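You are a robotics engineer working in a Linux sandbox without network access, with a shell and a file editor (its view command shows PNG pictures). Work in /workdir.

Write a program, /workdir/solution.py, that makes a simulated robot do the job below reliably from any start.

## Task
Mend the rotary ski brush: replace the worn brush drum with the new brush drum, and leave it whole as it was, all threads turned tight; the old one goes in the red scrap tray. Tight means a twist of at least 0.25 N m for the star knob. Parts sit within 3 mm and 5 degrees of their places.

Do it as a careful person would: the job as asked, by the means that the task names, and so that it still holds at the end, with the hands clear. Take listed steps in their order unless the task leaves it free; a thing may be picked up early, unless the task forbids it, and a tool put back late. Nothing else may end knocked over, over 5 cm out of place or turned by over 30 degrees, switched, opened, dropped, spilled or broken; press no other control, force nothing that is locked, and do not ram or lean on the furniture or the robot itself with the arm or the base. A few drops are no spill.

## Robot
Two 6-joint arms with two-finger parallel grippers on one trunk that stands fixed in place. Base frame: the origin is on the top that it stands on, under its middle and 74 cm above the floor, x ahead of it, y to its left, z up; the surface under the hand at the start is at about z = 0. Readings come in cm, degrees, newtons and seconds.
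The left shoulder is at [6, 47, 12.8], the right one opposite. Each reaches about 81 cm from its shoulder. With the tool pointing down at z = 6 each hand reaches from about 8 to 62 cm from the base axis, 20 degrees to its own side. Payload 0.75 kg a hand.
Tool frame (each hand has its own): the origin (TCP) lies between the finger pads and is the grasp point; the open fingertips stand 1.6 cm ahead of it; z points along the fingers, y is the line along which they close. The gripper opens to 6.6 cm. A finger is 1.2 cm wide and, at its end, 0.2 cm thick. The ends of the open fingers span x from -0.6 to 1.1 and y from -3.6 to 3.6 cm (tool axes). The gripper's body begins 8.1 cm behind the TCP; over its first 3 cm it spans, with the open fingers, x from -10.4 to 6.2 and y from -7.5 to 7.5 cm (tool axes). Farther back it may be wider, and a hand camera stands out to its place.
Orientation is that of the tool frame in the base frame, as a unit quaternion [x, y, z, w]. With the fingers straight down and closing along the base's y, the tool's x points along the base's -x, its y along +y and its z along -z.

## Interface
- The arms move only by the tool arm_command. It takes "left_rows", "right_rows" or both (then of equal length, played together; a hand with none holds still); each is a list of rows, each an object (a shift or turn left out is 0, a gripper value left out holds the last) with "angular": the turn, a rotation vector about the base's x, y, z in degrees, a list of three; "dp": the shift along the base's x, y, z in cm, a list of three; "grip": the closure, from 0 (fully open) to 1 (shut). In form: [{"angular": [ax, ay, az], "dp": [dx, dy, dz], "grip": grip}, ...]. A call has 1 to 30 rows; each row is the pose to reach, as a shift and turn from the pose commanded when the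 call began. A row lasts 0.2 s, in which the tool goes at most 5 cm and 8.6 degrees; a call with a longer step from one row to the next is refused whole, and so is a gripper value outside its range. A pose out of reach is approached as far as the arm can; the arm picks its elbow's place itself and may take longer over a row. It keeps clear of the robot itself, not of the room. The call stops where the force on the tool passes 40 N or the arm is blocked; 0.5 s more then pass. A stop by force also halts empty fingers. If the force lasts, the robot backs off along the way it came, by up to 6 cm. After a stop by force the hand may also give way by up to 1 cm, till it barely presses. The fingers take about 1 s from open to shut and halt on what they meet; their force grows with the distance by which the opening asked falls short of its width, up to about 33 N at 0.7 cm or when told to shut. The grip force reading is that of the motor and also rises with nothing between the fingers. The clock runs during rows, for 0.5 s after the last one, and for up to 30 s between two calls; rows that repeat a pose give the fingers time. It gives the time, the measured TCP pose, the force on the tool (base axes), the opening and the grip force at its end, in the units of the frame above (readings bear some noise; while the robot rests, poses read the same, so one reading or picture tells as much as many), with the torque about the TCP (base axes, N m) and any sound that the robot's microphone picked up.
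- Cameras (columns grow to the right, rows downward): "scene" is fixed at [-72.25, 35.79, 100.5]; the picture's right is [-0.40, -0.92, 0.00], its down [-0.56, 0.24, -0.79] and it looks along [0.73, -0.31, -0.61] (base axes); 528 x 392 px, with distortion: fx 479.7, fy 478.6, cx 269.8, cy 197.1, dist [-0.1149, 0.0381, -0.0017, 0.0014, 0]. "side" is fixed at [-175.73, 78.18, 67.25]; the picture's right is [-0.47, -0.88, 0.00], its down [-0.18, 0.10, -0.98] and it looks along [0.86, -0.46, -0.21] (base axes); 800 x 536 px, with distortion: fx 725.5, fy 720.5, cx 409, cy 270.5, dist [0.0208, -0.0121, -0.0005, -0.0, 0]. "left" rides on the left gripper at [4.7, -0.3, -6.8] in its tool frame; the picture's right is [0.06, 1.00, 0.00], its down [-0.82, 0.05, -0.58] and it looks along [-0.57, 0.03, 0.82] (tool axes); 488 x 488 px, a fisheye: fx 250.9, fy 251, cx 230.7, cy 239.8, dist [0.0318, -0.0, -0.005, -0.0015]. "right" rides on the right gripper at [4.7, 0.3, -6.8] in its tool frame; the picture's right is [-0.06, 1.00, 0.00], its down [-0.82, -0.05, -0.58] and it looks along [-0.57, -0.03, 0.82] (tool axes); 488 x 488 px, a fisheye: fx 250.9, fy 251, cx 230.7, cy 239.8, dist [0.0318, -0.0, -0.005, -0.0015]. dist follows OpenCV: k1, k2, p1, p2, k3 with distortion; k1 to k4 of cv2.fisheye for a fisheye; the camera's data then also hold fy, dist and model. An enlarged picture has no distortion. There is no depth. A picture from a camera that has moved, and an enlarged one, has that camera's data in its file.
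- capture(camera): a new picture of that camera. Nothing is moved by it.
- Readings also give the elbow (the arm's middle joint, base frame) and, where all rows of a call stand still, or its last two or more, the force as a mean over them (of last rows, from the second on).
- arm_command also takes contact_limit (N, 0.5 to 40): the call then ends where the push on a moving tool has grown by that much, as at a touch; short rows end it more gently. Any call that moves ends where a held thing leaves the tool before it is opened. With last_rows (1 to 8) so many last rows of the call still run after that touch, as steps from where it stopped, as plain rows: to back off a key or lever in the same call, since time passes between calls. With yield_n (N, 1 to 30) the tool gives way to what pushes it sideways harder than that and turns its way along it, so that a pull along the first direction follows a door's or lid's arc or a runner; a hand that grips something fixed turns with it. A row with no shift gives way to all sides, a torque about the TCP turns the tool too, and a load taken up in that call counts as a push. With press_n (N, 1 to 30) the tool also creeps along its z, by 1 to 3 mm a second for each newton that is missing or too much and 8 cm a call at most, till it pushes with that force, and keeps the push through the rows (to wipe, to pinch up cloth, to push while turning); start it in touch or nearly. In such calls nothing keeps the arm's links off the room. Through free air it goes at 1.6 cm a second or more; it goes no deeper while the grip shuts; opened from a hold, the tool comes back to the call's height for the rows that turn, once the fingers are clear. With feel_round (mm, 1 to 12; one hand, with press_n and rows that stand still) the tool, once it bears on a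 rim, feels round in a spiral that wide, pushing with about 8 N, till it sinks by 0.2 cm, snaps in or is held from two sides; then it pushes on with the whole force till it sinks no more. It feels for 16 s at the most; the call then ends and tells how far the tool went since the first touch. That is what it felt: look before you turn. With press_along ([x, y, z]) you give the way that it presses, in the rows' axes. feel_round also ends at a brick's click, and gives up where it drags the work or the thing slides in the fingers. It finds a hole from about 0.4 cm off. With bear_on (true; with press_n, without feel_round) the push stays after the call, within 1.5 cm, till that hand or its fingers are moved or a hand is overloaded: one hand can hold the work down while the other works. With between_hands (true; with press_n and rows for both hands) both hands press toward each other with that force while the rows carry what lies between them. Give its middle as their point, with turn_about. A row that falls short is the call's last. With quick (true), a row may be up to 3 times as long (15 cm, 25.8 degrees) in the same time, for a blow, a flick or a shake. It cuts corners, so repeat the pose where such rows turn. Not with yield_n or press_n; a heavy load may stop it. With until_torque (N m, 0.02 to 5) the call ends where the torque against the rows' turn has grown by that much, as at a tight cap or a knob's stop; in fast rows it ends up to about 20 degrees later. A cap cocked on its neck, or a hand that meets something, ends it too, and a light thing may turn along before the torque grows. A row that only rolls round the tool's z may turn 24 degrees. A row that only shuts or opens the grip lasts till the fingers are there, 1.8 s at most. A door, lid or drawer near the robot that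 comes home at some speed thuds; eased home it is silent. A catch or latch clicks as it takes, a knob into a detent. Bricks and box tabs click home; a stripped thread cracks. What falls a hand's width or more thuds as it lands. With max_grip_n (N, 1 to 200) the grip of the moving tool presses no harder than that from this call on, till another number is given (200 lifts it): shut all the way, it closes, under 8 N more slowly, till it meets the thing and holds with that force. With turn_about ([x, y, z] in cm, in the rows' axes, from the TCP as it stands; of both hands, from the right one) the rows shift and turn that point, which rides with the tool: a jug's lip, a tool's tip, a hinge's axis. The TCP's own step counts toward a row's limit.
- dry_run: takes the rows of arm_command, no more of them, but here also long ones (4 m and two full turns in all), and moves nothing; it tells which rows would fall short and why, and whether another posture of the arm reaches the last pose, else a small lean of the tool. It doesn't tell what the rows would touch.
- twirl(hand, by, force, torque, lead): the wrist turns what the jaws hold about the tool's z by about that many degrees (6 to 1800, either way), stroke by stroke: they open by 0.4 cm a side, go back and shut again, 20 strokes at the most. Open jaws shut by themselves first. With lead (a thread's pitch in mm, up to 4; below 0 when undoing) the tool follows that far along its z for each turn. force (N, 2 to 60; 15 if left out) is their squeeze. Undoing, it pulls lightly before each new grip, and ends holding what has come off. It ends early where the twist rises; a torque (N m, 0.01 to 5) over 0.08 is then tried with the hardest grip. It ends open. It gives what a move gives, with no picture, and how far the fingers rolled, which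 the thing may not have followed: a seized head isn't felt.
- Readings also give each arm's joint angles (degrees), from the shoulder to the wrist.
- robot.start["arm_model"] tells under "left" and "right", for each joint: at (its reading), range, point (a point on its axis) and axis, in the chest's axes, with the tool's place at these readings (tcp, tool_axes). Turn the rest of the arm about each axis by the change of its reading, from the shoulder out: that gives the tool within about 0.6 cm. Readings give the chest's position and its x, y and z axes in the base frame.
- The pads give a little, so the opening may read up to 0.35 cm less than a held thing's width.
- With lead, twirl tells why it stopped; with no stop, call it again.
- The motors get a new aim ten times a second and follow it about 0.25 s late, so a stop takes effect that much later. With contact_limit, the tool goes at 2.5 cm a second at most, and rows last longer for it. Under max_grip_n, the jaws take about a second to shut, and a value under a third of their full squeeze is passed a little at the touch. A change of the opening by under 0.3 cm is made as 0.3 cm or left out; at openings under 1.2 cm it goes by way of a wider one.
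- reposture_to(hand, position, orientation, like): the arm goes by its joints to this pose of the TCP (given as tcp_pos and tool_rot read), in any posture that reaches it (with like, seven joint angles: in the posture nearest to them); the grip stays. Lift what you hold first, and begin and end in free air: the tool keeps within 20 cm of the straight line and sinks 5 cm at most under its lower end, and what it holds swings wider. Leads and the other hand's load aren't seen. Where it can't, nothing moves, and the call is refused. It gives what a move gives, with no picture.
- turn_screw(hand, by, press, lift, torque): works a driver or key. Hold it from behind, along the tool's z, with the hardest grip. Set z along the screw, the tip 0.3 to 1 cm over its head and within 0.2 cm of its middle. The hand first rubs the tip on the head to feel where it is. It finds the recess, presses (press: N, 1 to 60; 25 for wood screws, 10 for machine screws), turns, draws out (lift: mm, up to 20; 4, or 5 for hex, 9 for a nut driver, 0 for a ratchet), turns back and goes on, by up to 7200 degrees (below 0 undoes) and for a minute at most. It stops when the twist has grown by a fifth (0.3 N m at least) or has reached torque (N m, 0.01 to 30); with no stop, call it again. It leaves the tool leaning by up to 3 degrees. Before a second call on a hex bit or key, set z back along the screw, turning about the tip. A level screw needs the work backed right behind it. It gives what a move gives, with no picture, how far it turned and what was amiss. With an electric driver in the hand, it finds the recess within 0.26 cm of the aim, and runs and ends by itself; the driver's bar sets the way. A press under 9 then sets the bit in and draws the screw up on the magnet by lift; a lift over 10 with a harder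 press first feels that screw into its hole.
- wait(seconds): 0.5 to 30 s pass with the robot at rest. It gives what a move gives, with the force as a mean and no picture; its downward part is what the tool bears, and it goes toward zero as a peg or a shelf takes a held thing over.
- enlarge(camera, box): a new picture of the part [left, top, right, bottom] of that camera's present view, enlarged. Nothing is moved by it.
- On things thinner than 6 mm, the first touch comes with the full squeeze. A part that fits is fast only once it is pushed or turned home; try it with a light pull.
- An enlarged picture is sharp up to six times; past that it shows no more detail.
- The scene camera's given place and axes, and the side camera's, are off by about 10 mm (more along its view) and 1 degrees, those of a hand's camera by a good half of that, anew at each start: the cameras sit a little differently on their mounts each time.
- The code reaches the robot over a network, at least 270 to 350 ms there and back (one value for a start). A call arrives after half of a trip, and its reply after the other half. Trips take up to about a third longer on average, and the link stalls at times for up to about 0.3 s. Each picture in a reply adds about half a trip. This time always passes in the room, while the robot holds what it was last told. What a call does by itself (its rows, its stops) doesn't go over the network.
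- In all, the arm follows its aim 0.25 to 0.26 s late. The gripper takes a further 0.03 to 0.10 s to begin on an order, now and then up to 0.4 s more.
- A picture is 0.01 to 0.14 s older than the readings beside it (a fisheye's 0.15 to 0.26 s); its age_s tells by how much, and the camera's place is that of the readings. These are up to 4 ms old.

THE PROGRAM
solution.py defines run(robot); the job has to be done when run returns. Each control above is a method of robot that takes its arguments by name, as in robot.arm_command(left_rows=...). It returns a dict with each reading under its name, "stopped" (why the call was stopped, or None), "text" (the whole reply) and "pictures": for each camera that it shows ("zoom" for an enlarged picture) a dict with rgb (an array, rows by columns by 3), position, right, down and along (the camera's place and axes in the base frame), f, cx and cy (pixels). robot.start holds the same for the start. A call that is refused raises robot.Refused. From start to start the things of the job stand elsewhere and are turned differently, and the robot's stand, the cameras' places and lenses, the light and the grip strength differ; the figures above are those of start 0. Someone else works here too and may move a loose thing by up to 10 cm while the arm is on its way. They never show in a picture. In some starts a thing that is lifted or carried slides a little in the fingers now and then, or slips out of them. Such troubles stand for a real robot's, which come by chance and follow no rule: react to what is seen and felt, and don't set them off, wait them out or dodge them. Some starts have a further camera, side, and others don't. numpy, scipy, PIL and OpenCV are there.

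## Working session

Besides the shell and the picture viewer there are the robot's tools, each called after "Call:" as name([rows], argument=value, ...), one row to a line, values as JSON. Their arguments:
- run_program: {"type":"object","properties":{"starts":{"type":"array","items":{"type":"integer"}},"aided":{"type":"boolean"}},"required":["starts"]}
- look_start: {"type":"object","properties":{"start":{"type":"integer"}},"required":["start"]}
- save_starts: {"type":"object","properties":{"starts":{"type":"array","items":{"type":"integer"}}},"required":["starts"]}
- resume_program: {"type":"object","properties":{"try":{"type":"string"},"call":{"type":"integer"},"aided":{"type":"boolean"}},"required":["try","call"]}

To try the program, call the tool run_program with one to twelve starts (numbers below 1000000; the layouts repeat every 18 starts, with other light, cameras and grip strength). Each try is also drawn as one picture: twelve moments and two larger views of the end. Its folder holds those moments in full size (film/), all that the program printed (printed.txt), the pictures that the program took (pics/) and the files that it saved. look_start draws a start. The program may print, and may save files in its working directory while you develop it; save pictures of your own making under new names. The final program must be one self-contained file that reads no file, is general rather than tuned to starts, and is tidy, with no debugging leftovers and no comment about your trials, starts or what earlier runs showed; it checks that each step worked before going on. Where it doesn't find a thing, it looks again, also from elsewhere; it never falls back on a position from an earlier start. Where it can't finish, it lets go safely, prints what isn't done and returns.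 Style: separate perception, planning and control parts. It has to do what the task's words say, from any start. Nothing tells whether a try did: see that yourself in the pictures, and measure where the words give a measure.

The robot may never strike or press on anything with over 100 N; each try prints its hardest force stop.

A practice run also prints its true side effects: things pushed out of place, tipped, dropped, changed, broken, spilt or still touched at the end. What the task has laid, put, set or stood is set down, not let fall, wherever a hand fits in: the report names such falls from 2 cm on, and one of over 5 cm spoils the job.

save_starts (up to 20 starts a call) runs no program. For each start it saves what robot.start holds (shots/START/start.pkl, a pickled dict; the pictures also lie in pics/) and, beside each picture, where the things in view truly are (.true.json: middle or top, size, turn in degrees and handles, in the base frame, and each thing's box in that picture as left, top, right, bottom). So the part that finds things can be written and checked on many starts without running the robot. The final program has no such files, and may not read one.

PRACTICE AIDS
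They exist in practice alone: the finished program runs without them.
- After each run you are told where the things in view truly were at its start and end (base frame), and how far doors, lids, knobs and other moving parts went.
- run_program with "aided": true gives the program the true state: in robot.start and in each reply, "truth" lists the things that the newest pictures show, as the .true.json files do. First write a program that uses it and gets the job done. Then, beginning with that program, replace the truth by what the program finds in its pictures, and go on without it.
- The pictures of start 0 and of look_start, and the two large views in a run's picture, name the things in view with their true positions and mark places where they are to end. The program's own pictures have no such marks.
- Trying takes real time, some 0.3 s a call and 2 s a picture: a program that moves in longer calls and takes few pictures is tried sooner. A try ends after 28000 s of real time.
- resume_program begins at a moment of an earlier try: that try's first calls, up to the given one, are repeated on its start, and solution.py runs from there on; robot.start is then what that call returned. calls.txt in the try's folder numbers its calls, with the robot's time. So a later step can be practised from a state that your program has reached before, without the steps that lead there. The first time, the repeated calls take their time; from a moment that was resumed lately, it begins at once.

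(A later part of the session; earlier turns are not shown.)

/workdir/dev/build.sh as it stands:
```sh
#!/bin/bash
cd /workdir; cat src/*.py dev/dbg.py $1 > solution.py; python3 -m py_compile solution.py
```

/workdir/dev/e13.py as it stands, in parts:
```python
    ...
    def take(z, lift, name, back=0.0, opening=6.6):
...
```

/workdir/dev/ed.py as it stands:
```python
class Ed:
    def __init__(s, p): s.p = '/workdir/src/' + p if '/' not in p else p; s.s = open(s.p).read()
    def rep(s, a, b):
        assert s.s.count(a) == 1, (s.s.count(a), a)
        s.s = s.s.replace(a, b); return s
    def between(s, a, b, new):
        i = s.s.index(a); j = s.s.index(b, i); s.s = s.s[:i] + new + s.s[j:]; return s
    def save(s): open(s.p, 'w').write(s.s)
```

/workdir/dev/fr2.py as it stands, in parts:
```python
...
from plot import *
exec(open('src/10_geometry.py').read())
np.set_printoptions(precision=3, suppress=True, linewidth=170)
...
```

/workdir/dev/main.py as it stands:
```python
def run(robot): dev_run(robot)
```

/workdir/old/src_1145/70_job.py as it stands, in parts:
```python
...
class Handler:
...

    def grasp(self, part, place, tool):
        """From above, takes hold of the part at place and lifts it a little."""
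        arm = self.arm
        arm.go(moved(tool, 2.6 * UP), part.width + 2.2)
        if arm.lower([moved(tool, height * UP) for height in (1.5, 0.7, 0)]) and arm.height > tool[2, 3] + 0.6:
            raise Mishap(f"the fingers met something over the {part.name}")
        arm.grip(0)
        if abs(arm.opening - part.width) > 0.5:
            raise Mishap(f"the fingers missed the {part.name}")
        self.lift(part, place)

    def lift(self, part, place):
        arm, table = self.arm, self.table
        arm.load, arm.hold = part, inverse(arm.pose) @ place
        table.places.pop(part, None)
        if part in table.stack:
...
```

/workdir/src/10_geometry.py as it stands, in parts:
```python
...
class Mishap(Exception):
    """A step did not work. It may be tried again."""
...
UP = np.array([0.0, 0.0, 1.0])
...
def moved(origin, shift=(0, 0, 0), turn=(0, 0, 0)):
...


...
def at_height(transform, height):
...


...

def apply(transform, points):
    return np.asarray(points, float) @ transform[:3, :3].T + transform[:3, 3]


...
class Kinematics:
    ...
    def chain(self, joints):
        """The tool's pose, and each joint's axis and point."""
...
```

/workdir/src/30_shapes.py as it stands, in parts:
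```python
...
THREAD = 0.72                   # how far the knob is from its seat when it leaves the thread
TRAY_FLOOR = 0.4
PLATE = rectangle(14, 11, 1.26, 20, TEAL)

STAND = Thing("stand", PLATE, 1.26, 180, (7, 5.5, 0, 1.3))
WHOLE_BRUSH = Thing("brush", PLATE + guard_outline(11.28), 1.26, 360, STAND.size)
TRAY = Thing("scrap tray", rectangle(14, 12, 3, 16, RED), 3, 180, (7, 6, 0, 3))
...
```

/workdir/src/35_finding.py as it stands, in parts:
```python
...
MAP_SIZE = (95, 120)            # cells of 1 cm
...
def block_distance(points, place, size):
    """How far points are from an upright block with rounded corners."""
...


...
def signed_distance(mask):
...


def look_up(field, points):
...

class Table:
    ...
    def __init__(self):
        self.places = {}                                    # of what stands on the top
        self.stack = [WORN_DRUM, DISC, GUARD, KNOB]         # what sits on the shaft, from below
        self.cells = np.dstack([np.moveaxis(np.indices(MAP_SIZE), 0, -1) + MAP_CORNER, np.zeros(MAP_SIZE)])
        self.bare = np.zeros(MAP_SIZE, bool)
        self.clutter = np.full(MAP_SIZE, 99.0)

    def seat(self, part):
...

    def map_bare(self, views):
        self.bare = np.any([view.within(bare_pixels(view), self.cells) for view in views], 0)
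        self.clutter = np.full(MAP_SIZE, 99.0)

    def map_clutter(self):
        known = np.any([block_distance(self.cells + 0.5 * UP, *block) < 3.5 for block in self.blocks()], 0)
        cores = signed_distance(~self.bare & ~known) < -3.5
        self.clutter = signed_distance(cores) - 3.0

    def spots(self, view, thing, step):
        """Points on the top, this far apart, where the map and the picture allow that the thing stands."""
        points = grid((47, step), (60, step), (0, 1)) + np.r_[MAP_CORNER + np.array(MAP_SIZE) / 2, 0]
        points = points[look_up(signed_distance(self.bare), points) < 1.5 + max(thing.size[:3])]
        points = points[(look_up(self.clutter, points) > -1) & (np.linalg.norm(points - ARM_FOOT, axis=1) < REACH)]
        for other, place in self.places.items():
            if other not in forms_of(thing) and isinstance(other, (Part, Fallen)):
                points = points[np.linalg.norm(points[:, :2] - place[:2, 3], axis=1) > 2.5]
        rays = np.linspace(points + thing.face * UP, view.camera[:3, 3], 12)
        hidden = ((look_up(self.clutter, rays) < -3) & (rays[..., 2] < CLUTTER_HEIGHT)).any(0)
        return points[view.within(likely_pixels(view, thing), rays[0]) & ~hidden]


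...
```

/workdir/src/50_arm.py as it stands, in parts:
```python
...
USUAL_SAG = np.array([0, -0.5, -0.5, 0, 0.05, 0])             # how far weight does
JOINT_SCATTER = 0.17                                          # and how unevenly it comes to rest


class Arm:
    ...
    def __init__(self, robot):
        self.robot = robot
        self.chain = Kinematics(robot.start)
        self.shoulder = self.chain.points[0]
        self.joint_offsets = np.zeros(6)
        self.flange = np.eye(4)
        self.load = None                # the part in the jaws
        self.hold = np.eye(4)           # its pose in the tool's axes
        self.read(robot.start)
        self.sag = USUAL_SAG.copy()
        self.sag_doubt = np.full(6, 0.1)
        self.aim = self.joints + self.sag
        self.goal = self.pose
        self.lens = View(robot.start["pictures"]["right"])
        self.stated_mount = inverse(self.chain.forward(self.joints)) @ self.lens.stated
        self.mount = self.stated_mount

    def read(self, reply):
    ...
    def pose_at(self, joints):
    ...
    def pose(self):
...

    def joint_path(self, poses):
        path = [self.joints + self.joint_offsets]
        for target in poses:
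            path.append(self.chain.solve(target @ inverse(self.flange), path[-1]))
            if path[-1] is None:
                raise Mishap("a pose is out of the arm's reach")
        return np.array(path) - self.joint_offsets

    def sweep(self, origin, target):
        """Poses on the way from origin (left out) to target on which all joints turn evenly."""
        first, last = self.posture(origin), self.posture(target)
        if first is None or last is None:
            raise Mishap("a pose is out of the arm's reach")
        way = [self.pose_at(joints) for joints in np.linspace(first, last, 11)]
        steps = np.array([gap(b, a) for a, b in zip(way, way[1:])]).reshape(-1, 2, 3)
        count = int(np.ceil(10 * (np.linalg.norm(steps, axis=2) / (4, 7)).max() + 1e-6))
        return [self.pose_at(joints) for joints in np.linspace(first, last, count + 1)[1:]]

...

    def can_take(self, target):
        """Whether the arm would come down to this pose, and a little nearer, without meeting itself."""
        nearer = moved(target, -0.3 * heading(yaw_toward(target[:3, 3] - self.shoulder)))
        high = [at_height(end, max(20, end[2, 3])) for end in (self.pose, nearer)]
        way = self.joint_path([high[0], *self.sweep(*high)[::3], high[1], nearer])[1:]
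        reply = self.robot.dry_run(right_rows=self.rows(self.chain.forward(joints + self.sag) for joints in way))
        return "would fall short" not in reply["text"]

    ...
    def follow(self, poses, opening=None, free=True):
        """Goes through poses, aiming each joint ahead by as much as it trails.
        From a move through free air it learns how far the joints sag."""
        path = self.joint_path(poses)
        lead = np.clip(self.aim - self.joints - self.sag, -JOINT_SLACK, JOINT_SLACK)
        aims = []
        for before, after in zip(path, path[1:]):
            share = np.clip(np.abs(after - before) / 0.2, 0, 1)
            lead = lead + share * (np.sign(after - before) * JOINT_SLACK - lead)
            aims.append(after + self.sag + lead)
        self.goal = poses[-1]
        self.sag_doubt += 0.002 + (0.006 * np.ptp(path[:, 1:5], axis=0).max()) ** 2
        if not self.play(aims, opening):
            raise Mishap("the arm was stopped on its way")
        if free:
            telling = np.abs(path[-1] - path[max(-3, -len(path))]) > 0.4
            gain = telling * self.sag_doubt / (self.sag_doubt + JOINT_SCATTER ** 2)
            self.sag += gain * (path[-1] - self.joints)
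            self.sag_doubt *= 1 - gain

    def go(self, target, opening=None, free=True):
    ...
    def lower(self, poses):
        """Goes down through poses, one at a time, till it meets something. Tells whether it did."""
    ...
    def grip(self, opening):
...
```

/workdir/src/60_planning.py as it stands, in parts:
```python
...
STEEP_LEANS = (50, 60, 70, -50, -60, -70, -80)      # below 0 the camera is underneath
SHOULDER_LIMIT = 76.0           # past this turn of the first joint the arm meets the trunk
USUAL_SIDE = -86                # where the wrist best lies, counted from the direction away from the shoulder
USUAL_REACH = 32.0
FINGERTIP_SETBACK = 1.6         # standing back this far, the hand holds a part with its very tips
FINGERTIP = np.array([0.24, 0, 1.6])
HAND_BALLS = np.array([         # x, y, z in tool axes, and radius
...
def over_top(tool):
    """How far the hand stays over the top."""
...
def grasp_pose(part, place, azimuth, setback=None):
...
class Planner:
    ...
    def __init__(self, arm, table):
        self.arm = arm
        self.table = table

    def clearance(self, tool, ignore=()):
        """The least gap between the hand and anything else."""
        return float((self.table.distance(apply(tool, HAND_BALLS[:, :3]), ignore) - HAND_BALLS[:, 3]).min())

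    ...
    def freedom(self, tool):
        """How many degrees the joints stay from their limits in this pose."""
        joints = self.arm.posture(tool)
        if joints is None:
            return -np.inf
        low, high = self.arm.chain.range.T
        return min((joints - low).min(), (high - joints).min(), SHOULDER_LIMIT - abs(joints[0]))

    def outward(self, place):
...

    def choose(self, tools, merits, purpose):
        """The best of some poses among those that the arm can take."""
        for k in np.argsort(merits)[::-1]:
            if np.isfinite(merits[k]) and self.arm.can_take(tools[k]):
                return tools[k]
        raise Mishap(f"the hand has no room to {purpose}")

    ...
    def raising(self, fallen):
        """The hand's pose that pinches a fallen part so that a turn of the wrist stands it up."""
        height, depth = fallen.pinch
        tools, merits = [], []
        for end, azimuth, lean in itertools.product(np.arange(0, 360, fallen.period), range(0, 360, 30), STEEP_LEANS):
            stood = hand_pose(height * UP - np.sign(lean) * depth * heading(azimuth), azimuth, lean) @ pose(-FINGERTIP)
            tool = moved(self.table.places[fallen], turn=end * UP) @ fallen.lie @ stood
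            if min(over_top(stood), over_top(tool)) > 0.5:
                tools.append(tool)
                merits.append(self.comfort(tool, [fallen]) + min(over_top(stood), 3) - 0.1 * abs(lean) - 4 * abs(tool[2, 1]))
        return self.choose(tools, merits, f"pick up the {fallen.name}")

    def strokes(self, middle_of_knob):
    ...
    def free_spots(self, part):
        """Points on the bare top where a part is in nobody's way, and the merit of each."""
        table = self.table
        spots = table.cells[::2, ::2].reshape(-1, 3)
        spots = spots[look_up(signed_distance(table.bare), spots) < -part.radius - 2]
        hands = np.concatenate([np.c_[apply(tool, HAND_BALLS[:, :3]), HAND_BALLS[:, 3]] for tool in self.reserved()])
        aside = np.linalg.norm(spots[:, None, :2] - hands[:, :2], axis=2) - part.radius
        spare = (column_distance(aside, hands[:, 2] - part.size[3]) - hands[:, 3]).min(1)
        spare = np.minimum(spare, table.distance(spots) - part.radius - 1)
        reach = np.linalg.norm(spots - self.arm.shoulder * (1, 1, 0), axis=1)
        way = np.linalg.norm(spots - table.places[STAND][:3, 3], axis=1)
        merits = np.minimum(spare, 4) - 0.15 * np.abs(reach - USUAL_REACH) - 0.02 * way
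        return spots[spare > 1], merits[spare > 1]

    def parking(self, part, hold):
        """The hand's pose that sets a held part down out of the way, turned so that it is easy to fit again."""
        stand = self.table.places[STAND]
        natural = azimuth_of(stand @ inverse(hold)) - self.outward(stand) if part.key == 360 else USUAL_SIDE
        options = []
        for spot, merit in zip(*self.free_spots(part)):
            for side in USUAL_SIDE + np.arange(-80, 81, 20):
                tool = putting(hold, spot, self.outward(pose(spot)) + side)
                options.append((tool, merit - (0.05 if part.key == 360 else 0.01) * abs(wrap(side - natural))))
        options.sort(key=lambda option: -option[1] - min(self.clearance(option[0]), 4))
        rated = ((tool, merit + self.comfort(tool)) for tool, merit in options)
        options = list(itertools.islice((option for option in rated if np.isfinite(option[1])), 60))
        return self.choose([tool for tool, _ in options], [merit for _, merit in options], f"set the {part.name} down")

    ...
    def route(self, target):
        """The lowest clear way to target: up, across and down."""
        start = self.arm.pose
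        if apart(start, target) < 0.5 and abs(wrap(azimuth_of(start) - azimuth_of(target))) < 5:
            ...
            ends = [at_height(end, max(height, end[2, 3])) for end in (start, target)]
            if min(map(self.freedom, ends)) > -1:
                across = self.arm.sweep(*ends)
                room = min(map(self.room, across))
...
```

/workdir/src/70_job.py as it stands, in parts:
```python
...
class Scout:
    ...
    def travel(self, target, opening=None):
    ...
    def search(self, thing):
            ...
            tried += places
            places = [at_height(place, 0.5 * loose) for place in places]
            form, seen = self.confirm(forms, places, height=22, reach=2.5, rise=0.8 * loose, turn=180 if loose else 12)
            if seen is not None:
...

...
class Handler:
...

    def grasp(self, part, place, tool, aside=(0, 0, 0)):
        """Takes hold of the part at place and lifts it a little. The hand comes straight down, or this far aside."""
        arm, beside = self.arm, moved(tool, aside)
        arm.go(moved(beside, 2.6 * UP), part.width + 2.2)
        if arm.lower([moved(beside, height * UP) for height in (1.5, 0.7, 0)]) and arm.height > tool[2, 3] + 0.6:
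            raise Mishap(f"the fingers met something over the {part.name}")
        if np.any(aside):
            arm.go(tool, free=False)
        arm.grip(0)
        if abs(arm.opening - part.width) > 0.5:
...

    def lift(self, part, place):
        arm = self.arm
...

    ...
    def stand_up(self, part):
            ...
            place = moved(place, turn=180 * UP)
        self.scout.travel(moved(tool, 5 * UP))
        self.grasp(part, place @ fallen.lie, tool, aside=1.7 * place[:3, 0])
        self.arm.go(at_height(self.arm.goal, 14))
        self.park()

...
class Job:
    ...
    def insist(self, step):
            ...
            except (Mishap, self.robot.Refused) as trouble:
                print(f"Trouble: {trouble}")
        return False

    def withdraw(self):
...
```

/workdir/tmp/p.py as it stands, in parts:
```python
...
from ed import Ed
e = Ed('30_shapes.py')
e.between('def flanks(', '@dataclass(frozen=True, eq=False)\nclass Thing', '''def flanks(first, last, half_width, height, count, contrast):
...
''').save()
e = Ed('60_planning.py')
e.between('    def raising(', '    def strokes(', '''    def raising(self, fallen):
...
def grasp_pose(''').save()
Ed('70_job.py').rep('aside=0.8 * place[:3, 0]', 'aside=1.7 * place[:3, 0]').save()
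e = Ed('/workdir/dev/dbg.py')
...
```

```bash
cd /workdir; sed -n 514,600p runs/036_start108/log.txt | cut -c1-230; sed -n 236,250p runs/036_start117/log.txt | cut -c1-230; sed -n 398,425p runs/036_start117/log.txt | cut -c1-230
```

```text
!!!! MISHAP 412 707.5 the dust guard slipped out of the fingers p[ 28.43 -37.94  17.5 ] az-75 err[  9.28 -15.93  -7.1 ] w0.0 F[-2.1, -0.4, -1.9] Tz0.07
[412 707.5] recover 
    [413 709.1] follow  3 1  p[ 28.78 -38.02  18.49] az-76 err[ 0.35 -0.08 -0.51] w3.0 F[-5.1, 0.4, -1.8] Tz-0.02 
    [414 710.5] grip 7  p[ 28.83 -38.01  18.62] az-76 err[ 0.4  -0.07 -0.38] w6.61 F[-5.3, 0.4, -2.7] Tz-0.07 
[414 710.5] look_for dust guard 
 [414 710.5] inspect stand
    [416 714.4] follow  7  p[  4.54 -16.5   17.97] az-20 err[ 0.43  0.03 -0.53] w6.61 F[-0.5, -5.6, -1.7] Tz0.16 
   sight#65 stand q0.94 [  4.1  -16.56   0.07] y-46.0 t0.0 d [-0.02 -0.03 -0.01] | stand [3.5, -16.3, 6.6] y-45.0 t0 f0.0 0.1s 
   sight#66 dust guard q0.24 [  3.99 -16.64   2.24] y-75.3 t0.0 d [-0.11 -0.08 -0.96] | dust guard [27.1, -39.7, 2.4] y-163.0 t84 f-0.8 0.6s NONE
 [418 714.4] search dust guard
    [420 719.7] follow    p[ 29.17 -37.84  30.09] az-60 err[0.74 0.1  0.09] w6.61 F[-0.9, 0.7, -4.0] Tz-0.13 
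   find dust guard [(27.1, -40.1, 106), (22.7, -72.6, 8), (-14.2, -0.3, -128), (29.8, -71.0, -162)] | dust guard [27.1, -39.7, 2.4] y-163.0 t84 f-0.8 2.1s
    [423 724.7] follow    p[ 27.78 -43.77  21.32] az-80 err[-0.01  0.3  -0.68] w6.61 F[4.9, -1.6, 2.3] Tz0.01 
   sight#67 dust guard q0.22 [ 28.34 -40.85  -0.08] y126.0 t0.0 d [ 1.24 -0.72 -0.58] | dust guard [27.1, -39.7, 2.4] y-163.0 t84 f-0.8 3.8s NONE
   sight#68 F0 q0.38 [ 27.65 -40.56   0.04] y106.9 t0.0 d [ 0.56 -0.44 -0.46] | fallen dust guard [27.1, -39.7, 2.4] y-163.0 t84 f-0.8 4.4s NONE
   sight#69 F1 q0.69 [ 27.06 -40.22  -0.25] y105.9 t0.0 d [-0.04 -0.1  -0.75] | fallen dust guard [27.1, -39.7, 2.4] y-163.0 t84 f-0.8 4.0s 
 [424 724.7] inspect stand
    [426 741.5] follow  7  p[  4.51 -16.95  17.99] az-20 err[ 0.41 -0.39 -0.51] w6.61 F[0.2, -4.4, -0.2] Tz0.14 
   sight#70 stand q0.96 [  4.11 -16.53   0.06] y-46.1 t0.0 d [ 0.01  0.03 -0.01] | stand [3.5, -16.3, 6.6] y-45.0 t0 f0.0 0.1s 
[427 741.5] fit dust guard
 [427 741.5] stand_up dust guard
 [427 741.5] inspect fallen dust guard
    [429 746.1] follow  7  p[ 26.9  -39.85  12.02] az-60 err[-0.16  0.37  0.02] w6.61 F[-0.6, 0.4, 2.6] Tz-0.17 
   sight#71 F1 q0.74 [ 27.   -40.17  -0.23] y105.8 t0.0 d [-0.06  0.05  0.02] | fallen dust guard [27.1, -39.7, 2.4] y-163.0 t84 f-0.8 0.3s 
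    [432 751.5] follow    p[ 25.85 -36.26   7.45] az-73 err[-0.01 -0.09  0.01] w6.61 F[0.2, 0.4, 3.2] Tz0.04 
 [432 751.5] grasp dust guard  
    [433 753.4] follow  4 1  p[ 25.44 -34.83   5.07] az-74 err[ 0.03 -0.3   0.03] w4.4 F[1.2, 0.5, 2.7] Tz0.03 
    [434 754.4] follow   p[ 25.39 -34.68   3.91] az-74 err[-0.01 -0.14 -0.03] w4.4 F[2.5, -0.5, 2.9] Tz0.06 
    [435 755.4] follow   p[ 25.44 -34.65   3.54] az-74 err[ 0.03 -0.12  0.4 ] w4.31 F[-3.3, -0.8, 16.8] Tz0.02 
    [435 755.4] lower  True p[ 25.44 -34.65   3.54] az-74 err[ 0.03 -0.12  0.4 ] w4.31 F[-3.3, -0.8, 16.8] Tz0.02 
!!!! MISHAP 435 755.4 the fingers met something over the dust guard p[ 25.44 -34.65   3.54] az-74 err[ 0.03 -0.12  0.4 ] w4.31 F[-3.3, -0.8, 16.8] Tz0.02
[435 755.4] recover 
    [436 758.0] follow  6 1  p[ 25.55 -34.62  18.65] az-74 err[ 0.11  0.04 -0.35] w5.82 F[0.3, 0.4, -4.4] Tz-0.1 
    [437 759.4] grip 7  p[ 25.58 -34.61  18.75] az-74 err[ 0.14  0.05 -0.25] w6.61 F[-1.2, -1.7, -4.5] Tz-0.01 
 [437 759.4] inspect stand
    [439 764.0] follow  7  p[  4.38 -16.53  18.17] az-21 err[ 0.27  0.   -0.33] w6.61 F[1.5, 1.0, 1.8] Tz0.01 
   sight#72 stand q0.95 [  4.11 -16.55   0.09] y-46.0 t0.0 d [-0.   -0.02  0.03] | stand [3.5, -16.3, 6.6] y-45.0 t0 f0.0 0.1s 
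[440 764.0] fit dust guard
 [440 764.0] stand_up dust guard
 [440 764.0] inspect fallen dust guard
    [442 768.7] follow  7  p[ 27.01 -39.77  11.89] az-60 err[ 0.01  0.4  -0.11] w6.61 F[1.1, 1.5, 1.9] Tz-0.17 
   sight#73 F1 q0.89 [ 27.01 -40.12  -0.07] y106.0 t0.0 d [0.01 0.05 0.16] | fallen dust guard [27.1, -39.7, 2.4] y-163.0 t84 f-0.8 0.4s 
    [445 774.1] follow    p[ 25.85 -36.05   7.99] az-73 err[-0.02  0.07  0.38] w6.61 F[1.1, 1.4, 2.9] Tz0.04 
 [445 774.1] grasp dust guard  
    [446 775.9] follow  4 1  p[ 25.43 -34.6    5.22] az-74 err[ 0.03 -0.11  0.02] w4.4 F[1.1, -0.1, 2.6] Tz0.02 
    [447 776.9] follow   p[ 25.42 -34.57   4.18] az-74 err[ 0.01 -0.08  0.08] w4.4 F[1.7, -0.3, 3.5] Tz0.05 
    [448 778.1] follow   p[ 25.4  -34.56   3.39] az-74 err[ 0.   -0.07  0.09] w4.37 F[0.1, -0.7, 7.6] Tz0.05 
    [449 779.1] follow   p[ 25.5  -34.6    3.25] az-74 err[ 0.1  -0.12  0.65] w4.31 F[-5.2, -1.6, 22.3] Tz0.06 
    [449 779.1] lower  True p[ 25.5  -34.6    3.25] az-74 err[ 0.1  -0.12  0.65] w4.31 F[-5.2, -1.6, 22.3] Tz0.06 
!!!! MISHAP 449 779.1 the fingers met something over the dust guard p[ 25.5  -34.6    3.25] az-74 err[ 0.1  -0.12  0.65] w4.31 F[-5.2, -1.6, 22.3] Tz0.06
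[449 779.1] recover 
    [450 781.8] follow  6 1  p[ 25.93 -34.36  18.95] az-75 err[ 0.42  0.24 -0.05] w5.8 F[0.9, -0.9, -3.7] Tz-0.04 
    [451 783.0] grip 7  p[ 25.91 -34.34  19.07] az-75 err[0.4  0.26 0.07] w6.61 F[0.0, -1.1, -3.7] Tz-0.08 
 [451 783.0] inspect stand
    [453 787.6] follow  7  p[  4.52 -16.72  18.15] az-21 err[ 0.41 -0.17 -0.35] w6.61 F[0.2, 0.1, 2.3] Tz-0.02 
   sight#74 stand q0.95 [  4.11 -16.56   0.08] y-46.0 t0.0 d [-0.   -0.01 -0.01] | stand [3.5, -16.3, 6.6] y-45.0 t0 f0.0 0.1s 
[454 787.6] fit dust guard
 [454 787.6] stand_up dust guard
 [454 787.6] inspect fallen dust guard
    [456 792.2] follow  7  p[ 26.9  -39.61  12.28] az-60 err[-0.12  0.51  0.28] w6.61 F[0.9, 1.1, 1.9] Tz-0.17 
   sight#75 F1 q0.74 [ 27.02 -40.17  -0.25] y105.9 t0.0 d [ 0.01 -0.05 -0.18] | fallen dust guard [27.1, -39.7, 2.4] y-163.0 t84 f-0.8 0.4s 
    [459 797.6] follow    p[ 25.61 -36.32   7.37] az-73 err[-0.28 -0.15 -0.05] w6.61 F[0.3, 0.4, 2.8] Tz0.0 
 [459 797.6] grasp dust guard  
    [460 799.4] follow  4 1  p[ 25.37 -34.62   4.99] az-74 err[-0.05 -0.09 -0.03] w4.4 F[-1.6, -2.9, 0.8] Tz0.0 
    [461 800.4] follow   p[ 25.34 -34.57   4.  ] az-74 err[-0.08 -0.04  0.08] w4.4 F[1.3, 1.4, 3.6] Tz0.0 
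    [462 801.4] follow   p[ 25.35 -34.55   3.17] az-74 err[-0.07 -0.02  0.05] w4.4 F[0.5, 1.7, 2.8] Tz0.0 
    [463 802.5] follow   p[ 25.41 -34.64   2.87] az-74 err[-0.01 -0.11  0.45] w4.31 F[-3.9, -0.8, 18.7] Tz0.08 
    [463 802.5] lower  True p[ 25.41 -34.64   2.87] az-74 err[-0.01 -0.11  0.45] w4.31 F[-3.9, -0.8, 18.7] Tz0.08 
    [464 803.5] follow   0  p[ 25.71 -36.28   2.53] az-74 err[-0.17 -0.11  0.11] w4.4 F[2.6, 5.8, -1.3] Tz-0.14 
    [465 804.9] grip 0  p[ 25.75 -36.41   2.55] az-74 err[-0.14 -0.24  0.13] w2.3 F[2.6, 4.1, -0.7] Tz0.01 
    [466 805.9] follow   1  p[ 25.8  -36.3    3.85] az-74 err[-0.09 -0.13 -0.07] w2.3 F[-1.3, 0.5, -4.7] Tz-0.03 | dust guard [27.1, -40.1, 3.7] y-163.0 t84 f0.4 
    [467 807.7] follow   1  p[ 25.98 -36.    13.88] az-75 err[ 0.1   0.17 -0.12] w2.3 F[-0.2, -0.4, -5.6] Tz-0.05 | dust guard [27.1, -39.8, 13.7] y-163.0 t84 f10.5 
 [468 807.7] set_down 
    [469 816.0] follow    p[ 26.98 -46.88  11.84] az-84 err[0.04 0.34 0.12] w2.3 F[1.3, -0.1, 2.5] Tz-0.03 | dust guard [27.1, -46.4, 7.4] y-173.0 t0 f2.8 
 [469 816.0] measure_hold 
   sight#76 dust guard q0.97 [ 26.75 -45.48   2.57] y-173.1 t2.4 d [-0.21  0.18 -0.53] | dust guard [27.1, -46.4, 7.4] y-173.0 t0 f2.7 1.1s 
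    [471 818.6] follow   1  p[ 27.1  -46.9   10.68] az-83 err[-0.    0.11 -0.02] w2.3 F[-0.3, -1.0, 3.0] Tz-0.06 | dust guard [27.3, -46.6, 6.3] y-172.0 t3 f1.5 
    [472 819.6] follow   p[ 27.06 -46.99  10.26] az-83 err[-0.04  0.02 -0.04] w2.3 F[-0.1, -1.5, 1.4] Tz0.01 | dust guard [27.3, -46.7, 5.9] y-172.0 t3 f1.1 
    [473 820.5] follow   p[ 27.08 -46.87   9.9 ] az-83 err[-0.02  0.14  0.01] w2.3 F[1.3, -1.8, 1.7] Tz0.01 | dust guard [27.3, -46.6, 5.5] y-172.0 t3 f0.7 
    [474 821.5] follow   p[ 27.15 -46.91   9.42] az-83 err[ 0.05  0.09 -0.07] w2.3 F[1.1, -0.8, 1.3] Tz-0.02 | dust guard [27.4, -46.7, 5.0] y-172.0 t3 f0.2 
    [475 822.6] follow   p[ 27.14 -46.96   9.14] az-83 err[0.04 0.05 0.04] w2.3 F[1.5, -0.9, 5.5] Tz0.05 | dust guard [27.4, -46.5, 4.6] y-169.0 t1 f0.0 
    [476 823.6] follow   p[ 27.23 -46.83   9.06] az-84 err[0.13 0.18 0.36] w2.3 F[-0.6, -2.0, 13.6] Tz-0.09 | dust guard [27.5, -46.5, 4.6] y-169.0 t0 f0.0 
    [476 823.6] lower  True p[ 27.23 -46.83   9.06] az-84 err[0.13 0.18 0.36] w2.3 F[-0.6, -2.0, 13.6] Tz-0.09 | dust guard [27.5, -46.5, 4.6] y-169.0 t0 f0.0 
 [476 823.6] let_go 
    [477 824.6] follow   0  p[ 27.16 -46.93   9.09] az-83 err[0.06 0.08 0.03] w2.3 F[-4.7, 3.9, 1.4] Tz-0.12 | dust guard [27.4, -46.5, 4.6] y-168.0 t0 f0.0 
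    [478 826.2] follow  3 1  p[ 27.14 -46.99  13.54] az-83 err[ 0.04  0.02 -0.01] w3.28 F[-0.4, 0.5, -3.8] Tz0.04 
   sight#77 dust guard q1.00 [ 27.03 -46.    -0.22] y-169.8 t0.0 d [-0.14 -0.21  0.02] | dust guard [27.3, -46.6, 4.6] y-168.0 t0 f0.0 0.8s 
   sight#27 stand q0.92 [ 10.78 -16.28   0.15] y-45.0 t0.0 d [0.01 0.01 0.02] | stand [10.6, -16.3, 6.6] y-45.0 t0 f0.0 0.1s 
[180 418.1] remove dust guard
 [180 418.1] stand_up dust guard
 [180 418.1] inspect fallen dust guard
    [182 423.1] follow  7  p[ 30.17 -40.93  12.06] az-80 err[ 0.08 -0.09  0.06] w6.6 F[4.9, -0.1, -0.1] Tz-0.05 
   sight#28 F1 q0.89 [ 30.07 -40.74   0.07] y152.0 t0.0 d [-0.02  0.09 -0.2 ] | fallen dust guard [30.2, -40.7, 2.4] y-118.0 t84 f-0.8 0.3s 
    [185 429.0] follow    p[ 25.89 -38.75   7.81] az-28 err[-0.28 -0.09  0.17] w6.6 F[1.1, -0.5, 2.8] Tz-0.05 
 [185 429.0] grasp dust guard  
    [186 430.9] follow  4 1  p[ 24.68 -37.6    5.26] az-27 err[0.01 0.26 0.02] w4.4 F[1.1, 0.3, 3.8] Tz-0.07 
    [187 431.9] follow   p[ 24.61 -37.78   4.12] az-28 err[-0.06  0.09 -0.03] w4.4 F[-0.6, 1.5, 3.2] Tz-0.05 
    [188 433.0] follow   p[ 24.63 -37.82   3.27] az-28 err[-0.04  0.04 -0.08] w4.4 F[-0.9, 2.0, 3.0] Tz-0.02 
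   >> 189 ["right hand out of reach, approached as far as the arm can: row 1 (row 1: the arm would meet the robot's body; short by 0.6 cm and 0.0 degrees)"]
!!!! MISHAP 190 435.9 the arm was stopped on its way p[ 24.61 -37.84   3.12] az-28 err[-0.06  0.02  0.48] w4.4 F[-0.1, 0.7, 3.6] Tz-0.01
[190 435.9] recover 
    [191 438.6] follow  6 1  p[ 24.89 -37.81  19.01] az-29 err[0.28 0.03 0.01] w5.9 F[-1.6, 0.1, -3.9] Tz-0.02 
!!!! MISHAP 314 633.2 the worn drum slipped out of the fingers p[ 27.67 -20.15  22.73] az-30 err[-13.5   13.21   2.23] w0.0 F[-2.9, -1.2, -1.5] Tz0.02
[314 633.2] recover 
    [315 634.9] follow  3 1  p[ 27.65 -20.23  22.71] az-30 err[-0.02 -0.08 -0.02] w3.0 F[-1.8, -0.8, -3.3] Tz-0.01 
    [316 636.5] grip 7  p[ 27.61 -20.26  22.76] az-30 err[-0.06 -0.11  0.03] w6.6 F[-2.4, -1.0, -3.0] Tz-0.02 
[316 636.5] look_for worn drum 
 [316 636.5] inspect stand
    [318 639.5] follow  7  p[ 10.94 -16.47  19.22] az-0 err[ 0.18 -0.16  0.72] w6.6 F[4.2, 7.7, 0.2] Tz-0.02 
   sight#47 stand q0.83 [ 10.78 -16.3    0.13] y-45.0 t0.0 d [ 0.02  0.01 -0.01] | stand [10.6, -16.3, 6.6] y-45.0 t0 f0.0 0.1s 
   sight#48 worn drum q0.21 [ 10.88 -16.27   2.08] y-19.6 t0.0 d [ 0.1   0.03 -0.72] | worn drum [17.8, -16.8, 5.3] y-54.0 t0 f1.8 0.4s NONE
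 [320 639.5] search worn drum
    [322 644.0] follow    p[ 27.7  -20.09  30.41] az-40 err[0.03 0.07 0.41] w6.6 F[-6.9, -3.5, -4.3] Tz-0.02 
   find worn drum [(19.0, -28.2, 50), (17.2, -16.5, 40), (32.9, 3.6, 137), (36.6, -75.3, 43)] | worn drum [17.8, -16.8, 5.3] y-54.0 t0 f1.8 0.9s
    [325 648.0] follow    p[ 21.88 -30.62  22.28] az-40 err[-0.16  0.16  0.28] w6.6 F[5.1, 1.8, 2.7] Tz-0.01 
   sight#49 worn drum q0.42 [ 18.09 -29.79  -1.91] y61.5 t0.0 d [-0.89 -1.58 -2.41] | worn drum [17.8, -16.8, 5.3] y-54.0 t0 f1.8 0.7s NONE
   sight#50 F2 q0.19 [ 16.5  -29.94  -0.36] y-25.9 t0.0 d [-2.48 -1.73 -0.86] | fallen worn drum [17.8, -16.8, 5.3] y-54.0 t0 f1.8 1.6s NONE
    [328 653.6] follow    p[ 20.94 -17.99  21.75] az-20 err[-0.03 -0.12 -0.25] w6.6 F[-4.6, -5.1, -1.5] Tz0.15 
   sight#51 worn drum q0.92 [ 17.99 -16.89   1.91] y6.0 t0.0 d [ 0.78 -0.39  1.41] | worn drum [17.8, -16.8, 5.3] y-54.0 t0 f1.8 0.6s NONE
   sight#52 F2 q0.28 [ 16.91 -17.16   0.08] y-45.7 t0.0 d [-0.3  -0.66 -0.42] | fallen worn drum [17.8, -16.8, 5.3] y-54.0 t0 f1.8 1.7s NONE
    [331 661.0] follow    p[31.28 -6.36 20.94] az-100 err[ 0.12 -0.09 -1.06] w6.6 F[4.3, 4.5, 0.2] Tz0.1 
   sight#53 worn drum q0.22 [34.48  5.21  1.03] y139.5 t0.0 d [1.58 1.63 0.53] | worn drum [17.8, -16.8, 5.3] y-54.0 t0 f1.8 0.6s NONE
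   sight#54 F2 q0.56 [34.21  3.68 -0.43] y140.6 t0.0 d [ 1.31  0.11 -0.93] | fallen worn drum [17.8, -16.8, 5.3] y-54.0 t0 f1.8 1.4s NONE
    [333 667.0] follow    p[ 38.86 -39.61  32.13] az-89 err[0.86 0.39 0.13] w6.6 F[0.3, 1.9, -3.9] Tz-0.14 
   find worn drum [(20.7, -31.2, 45), (16.7, -15.5, 41), (-14.5, -0.4, 50), (-12.0, 4.4, 9)] | worn drum [17.8, -16.8, 5.3] y-54.0 t0 f1.8 0.9s
    [336 671.9] follow    p[ 23.55 -33.9   22.35] az-40 err[-0.24 -0.11  0.35] w6.6 F[5.9, 0.5, 1.4] Tz-0.2 
   sight#55 worn drum q0.43 [ 18.27 -30.26  -1.94] y51.7 t0.0 d [-2.45  0.96 -2.44] | worn drum [17.8, -16.8, 5.3] y-54.0 t0 f1.8 0.6s NONE
   sight#56 F2 q0.15 [ 19.25 -31.28  -0.1 ] y-21.7 t0.0 d [-1.47 -0.06 -0.6 ] | fallen worn drum [17.8, -16.8, 5.3] y-54.0 t0 f1.8 1.4s NONE
!!!! MISHAP 337 671.9 the hand has no room to look p[ 23.55 -33.9   22.35] az-40 err[-0.24 -0.11  0.35] w6.6 F[5.9, 0.5, 1.4] Tz-0.2
!!!! MISHAP 337 671.9 the hand has no room to look p[ 23.55 -33.9   22.35] az-40 err[-0.24 -0.11  0.35] w6.6 F[5.9, 0.5, 1.4] Tz-0.2
```

```bash
cd /workdir; cat > tmp/e.py <<'EOF'
exec(open('/workdir/dev/ed.py').read())
Ed('10_geometry.py').rep('''def apply(transform, points):''','''def alike(first, second):
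    """Whether two poses are within about 2 cm and 15 degrees of each other."""
    return np.abs((first - second)[:3] / (1, 1, 1, 8)).max() < 0.25


def apply(transform, points):''').save()
Ed('30_shapes.py').rep('''TRAY_FLOOR = 0.4
''','''TRAY_FLOOR = 0.4
PLATE_TOP = 1.8
''').rep('(7, 5.5, 0, 1.3))','(7, 5.5, 0, PLATE_TOP))').save()
Ed('35_finding.py').rep('''        self.bare = np.zeros(MAP_SIZE, bool)
        self.clutter''','''        self.bare = np.zeros(MAP_SIZE, bool)
        self.free = self.bare                               # bare, or taken up by nothing but known things
        self.clutter''').rep('''    def map_bare(self, views):
        self.bare = np.any(''','''    def grounded(self, points):
        """Points set down on what is under them: the stand's plate, the tray's floor or the top."""
        points = np.array(points) * (1, 1, 0)
        for thing, height in ((STAND, PLATE_TOP), (TRAY, TRAY_FLOOR)):
            if thing in self.places:
                points[..., 2] += height * (block_distance(points, self.places[thing], (*thing.size[:3], 9)) < 0)
        return points

    def map_bare(self, views):
        self.free = self.bare = np.any(''').rep('''        cores = signed_distance(~self.bare & ~known) < -3.5
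''','''        self.free = self.bare | known
        cores = signed_distance(~self.free) < -3.5
''').rep('''        points = points[look_up(signed_distance(self.bare), points) < 1.5 + max(thing.size[:3])]
''','''        points = points[look_up(signed_distance(self.free), points) < 1.5 + max(thing.size[:3])]
''').rep('''        rays = np.linspace(points''','''        if isinstance(thing, (Part, Fallen)):
            points = self.grounded(points)
        rays = np.linspace(points''').save()
Ed('50_arm.py').rep('''JOINT_SCATTER = 0.17                                          # and how unevenly it comes to rest
''','''JOINT_SCATTER = 0.17                                          # and how unevenly it comes to rest
SHOULDER_RANGE = (-66, 76)                                    # past this the first joint takes the arm into the trunk
''').rep('''        self.shoulder = self.chain.points[0]
''','''        self.shoulder = self.chain.points[0]
        self.lowest, self.highest = np.r_[[SHOULDER_RANGE], self.chain.range[1:]].T
''').rep('''    def joint_path(self, poses):
''','''    def within_limits(self, joints):
        return np.clip(joints, self.lowest + 0.8, self.highest - 0.8)

    def joint_path(self, poses):
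''').rep('''        way = [self.pose_at(joints) for joints in np.linspace(first, last, 11)]
''','''        first, last = self.within_limits([first, last])
        way = [self.pose_at(joints) for joints in np.linspace(first, last, 11)]
''').rep('''        path = self.joint_path(poses)
        lead =''','''        path = self.within_limits(self.joint_path(poses))
        lead =''').rep('''    def can_take(self, target):
        """Whether the arm would come down to this pose, and a little nearer, without meeting itself."""
        nearer = moved(target, -0.3 * heading''','''    def can_take(self, target, margin):
        """Whether the arm would come down to this pose, and so much nearer, without meeting itself."""
        nearer = moved(target, -margin * heading''').rep('''        way = self.joint_path([high[0], *self.sweep(*high)[::3], high[1], nearer])[1:]
''','''        way = self.within_limits(self.joint_path([high[0], *self.sweep(*high)[::3], high[1], nearer])[1:])
''').save()
Ed('60_planning.py').rep('''SHOULDER_LIMIT = 76.0           # past this turn of the first joint the arm meets the trunk
''','').rep('''FINGERTIP = np''','''SIDESTEP = 1.7                  # the fingers come down this far beyond a fallen part's end
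FINGERTIP = np''').rep('''        if joints is None:
            return -np.inf
        low, high = self.arm.chain.range.T
        return min((joints - low).min(), (high - joints).min(), SHOULDER_LIMIT - abs(joints[0]))
''','''        return -np.inf if joints is None else min(*(joints - self.arm.lowest), *(self.arm.highest - joints))
''').rep('''        self.table = table

''','''        self.table = table
        self.latest = np.eye(4)         # the last pose chosen
        self.unlucky = []               # chosen poses on which a mishap followed

''').rep('''    def choose(self, tools, merits, purpose):
        """The best of some poses among those that the arm can take."""
        for k in np.argsort(merits)[::-1]:
            if np.isfinite(merits[k]) and self.arm.can_take(tools[k]):
                return tools[k]
''','''    def choose(self, tools, merits, purpose, margin=0.3):
        """The best of some poses among those that the arm can take."""
        merits = [merit - 1.5 * sum(alike(tool, old) for old in self.unlucky) for tool, merit in zip(tools, merits)]
        for k in np.argsort(merits)[::-1]:
            if np.isfinite(merits[k]) and self.arm.can_take(tools[k], margin):
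                self.latest = tools[k]
                return tools[k]
''').rep('''            tool = moved(self.table.places[fallen], turn=end * UP) @ fallen.lie @ stood
            if min(over_top(stood), over_top(tool)) > 0.5:
                tools.append(tool)
                merits.append(self.comfort(tool, [fallen]) + min(over_top(stood), 3) - 0.1 * abs(lean) - 4 * abs(tool[2, 1]))
        return self.choose(tools, merits, f"pick up the {fallen.name}")
''','''            place = moved(self.table.places[fallen], turn=end * UP)
            tool = place @ fallen.lie @ stood
            if min(over_top(stood), over_top(tool)) > 0.5:
                comfort = min(self.comfort(moved(tool, step * place[:3, 0]), [fallen]) for step in (0, SIDESTEP))
                tools.append(tool)
                merits.append(comfort + min(over_top(stood), 3) - 0.1 * abs(lean) - 4 * abs(tool[2, 1]))
        return self.choose(tools, merits, f"pick up the {fallen.name}", margin=SIDESTEP + 0.5)
''').rep('''        spots = spots[look_up(signed_distance(table.bare), spots) < -part.radius - 2]''','''        spots = spots[look_up(signed_distance(table.free), spots) < -part.radius - 2]''').rep('''        rated = ((tool, merit + self.comfort(tool)) for tool, merit in options)
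''','''        rated = ((tool, merit + self.comfort(tool) + min(0, self.ease_of_grasp(part, tool @ hold))) for tool, merit in options)
''').rep('''    def parking(self''','''    def ease_of_grasp(self, part, place):
        return max(-5, self.comfort(grasp_pose(part, place, self.outward(place) + USUAL_SIDE)) - 3)

    def parking(self''').rep('''            if min(map(self.freedom, ends)) > -1:
''','''            if min(map(self.freedom, ends)) > (-1 if best else -20):
''').save()
Ed('70_job.py').rep('''            places = [at_height(place, 0.5 * loose) for place in places]
''','''            places = [pose(table.grounded(place[:3, 3]), place[:3, :3]) if loose else place for place in places]
''').rep('''        arm.go(moved(beside, 2.6 * UP), part.width + 2.2)
        if arm.lower([moved(beside, height * UP) for height in (1.5, 0.7, 0)]) and arm.height > tool[2, 3] + 0.6:
            raise Mishap(f"the fingers met something over the {part.name}")
        if np.any(aside):
            arm.go(tool, free=False)
''','''        arm.go(moved(beside, 2.6 * UP), part.width + 2.2)
        if arm.lower([moved(beside, height * UP) for height in (1.5, 0.7, 0)]) and arm.height > tool[2, 3] + 0.6:
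            raise Mishap(f"the fingers met something over the {part.name}")
        if np.any(aside):
            arm.go(tool, free=False)
''').rep('''        self.scout.travel(moved(tool, 5 * UP))
        self.grasp(part, place @ fallen.lie, tool, aside=1.7 * place[:3, 0])
''','''        aside = SIDESTEP * place[:3, 0]
        self.scout.travel(moved(tool, aside + 5 * UP))
        self.grasp(part, place @ fallen.lie, tool, aside)
''').rep('''                print(f"Trouble: {trouble}")
''','''                print(f"Trouble: {trouble}")
                self.planner.unlucky.append(self.planner.latest)
''').save()
EOF
python3 tmp/e.py; grep -n -E "MISHAP|TEST DROP" runs/036_start110/log.txt | cut -c1-220 | head -6; grep -n -B8 -m1 "met something" runs/036_start110/log.txt | cut -c1-200
```

```text
212:!!!! TEST DROP 158 row 11 dust guard [46.7, -38.7, 2.6] y-44.0 t90 f-1.1
213:!!!! MISHAP 159 383.1 the dust guard slipped out of the fingers p[ 39.31 -50.69  26.78] az-91 err[ 0.41  4.09 14.14] w0.0 F[-1.4, 1.2, -0.3] Tz0.02
242:!!!! MISHAP 181 434.6 the fingers met something over the dust guard p[ 50.37 -35.27   6.86] az-134 err[-0.06 -0.04  0.53] w4.39 F[5.8, 1.2, 12.3] Tz0.05
259:!!!! MISHAP 193 461.6 the fingers met something over the dust guard p[ 50.27 -34.99   6.94] az-134 err[-0.15  0.21  0.69] w4.4 F[4.6, 0.4, 13.4] Tz0.18
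315:!!!! TEST DROP 239 row 9 clamp disc [19.2, -5.7, 0.6] y-47.0 t0 f0.0
316:!!!! MISHAP 240 553.2 the clamp disc slipped out of the fingers p[19.36 -6.36  3.99] az-14 err[-0.14 -0.18 -0.5 ] w0.0 F[1.2, 2.0, 0.4] Tz0.05
234- [174 418.7] inspect fallen dust guard
235-    [176 424.2] follow  7  p[ 46.83 -39.4   11.78] az-80 err[ 0.28  0.01 -0.22] w6.6 F[-8.2, 0.9, 0.5] Tz0.19 
236-   sight#28 F0 q0.82 [ 46.43 -39.32  -0.21] y45.6 t0.0 d [-0.12  0.09 -0.33] | fallen dust guard [46.7, -38.7, 2.6] y-44.0 t90 f-1.1 0.4s 
237-    [179 431.7] follow    p[ 49.1  -36.13   9.87] az-133 err[-0.15  0.31  0.05] w6.6 F[0.5, 0.5, 2.5] Tz0.12 
238- [179 431.7] grasp dust guard  
239-    [180 433.5] follow  4 1  p[ 50.39 -35.26   7.4 ] az-134 err[-0.04 -0.03 -0.02] w4.4 F[-9.7, -5.0, -0.5] Tz0.1 
240-    [181 434.6] follow   p[ 50.37 -35.27   6.86] az-134 err[-0.06 -0.04  0.53] w4.39 F[5.8, 1.2, 12.3] Tz0.05 
241-    [181 434.6] lower  True p[ 50.37 -35.27   6.86] az-134 err[-0.06 -0.04  0.53] w4.39 F[5.8, 1.2, 12.3] Tz0.05 
242:!!!! MISHAP 181 434.6 the fingers met something over the dust guard p[ 50.37 -35.27   6.86] az-134 err[-0.06 -0.04  0.53] w4.39 F[5.8, 1.2, 12.3] Tz0.05
```

```bash
cd /workdir; cat > tmp/e.py <<'EOF'
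exec(open('/workdir/dev/ed.py').read())
Ed('70_job.py').between('''    def grasp(self, part, place, tool, aside''','''    def lift(self''','''    def grasp(self, part, place, tool):
        """Comes straight down to this pose, takes hold of the part at place and lifts it a little."""
        arm = self.arm
        arm.go(moved(tool, 2.6 * UP), part.width + 2.2)
        if arm.lower([moved(tool, height * UP) for height in (1.5, 0.7, 0)]) and arm.height > tool[2, 3] + 0.6:
            raise Mishap(f"the fingers met something over the {part.name}")
        self.close_on(part, place)

    def close_on(self, part, place):
        self.arm.grip(0)
        if abs(self.arm.opening - part.width) > 0.5:
            raise Mishap(f"the fingers missed the {part.name}")
        self.lift(part, place)

''').rep('''        aside = SIDESTEP * place[:3, 0]
        self.scout.travel(moved(tool, aside + 5 * UP))
        self.grasp(part, place @ fallen.lie, tool, aside)
''','''        beside = moved(tool, SIDESTEP * place[:3, 0])
        self.scout.travel(moved(beside, 5 * UP))
        self.arm.go(beside, part.width + 2.2, free=False)
        self.arm.go(tool, free=False)
        self.close_on(part, place @ fallen.lie)
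''').save()
EOF
python3 tmp/e.py; dev/build.sh dev/main.py
```

```text
(no output)
```

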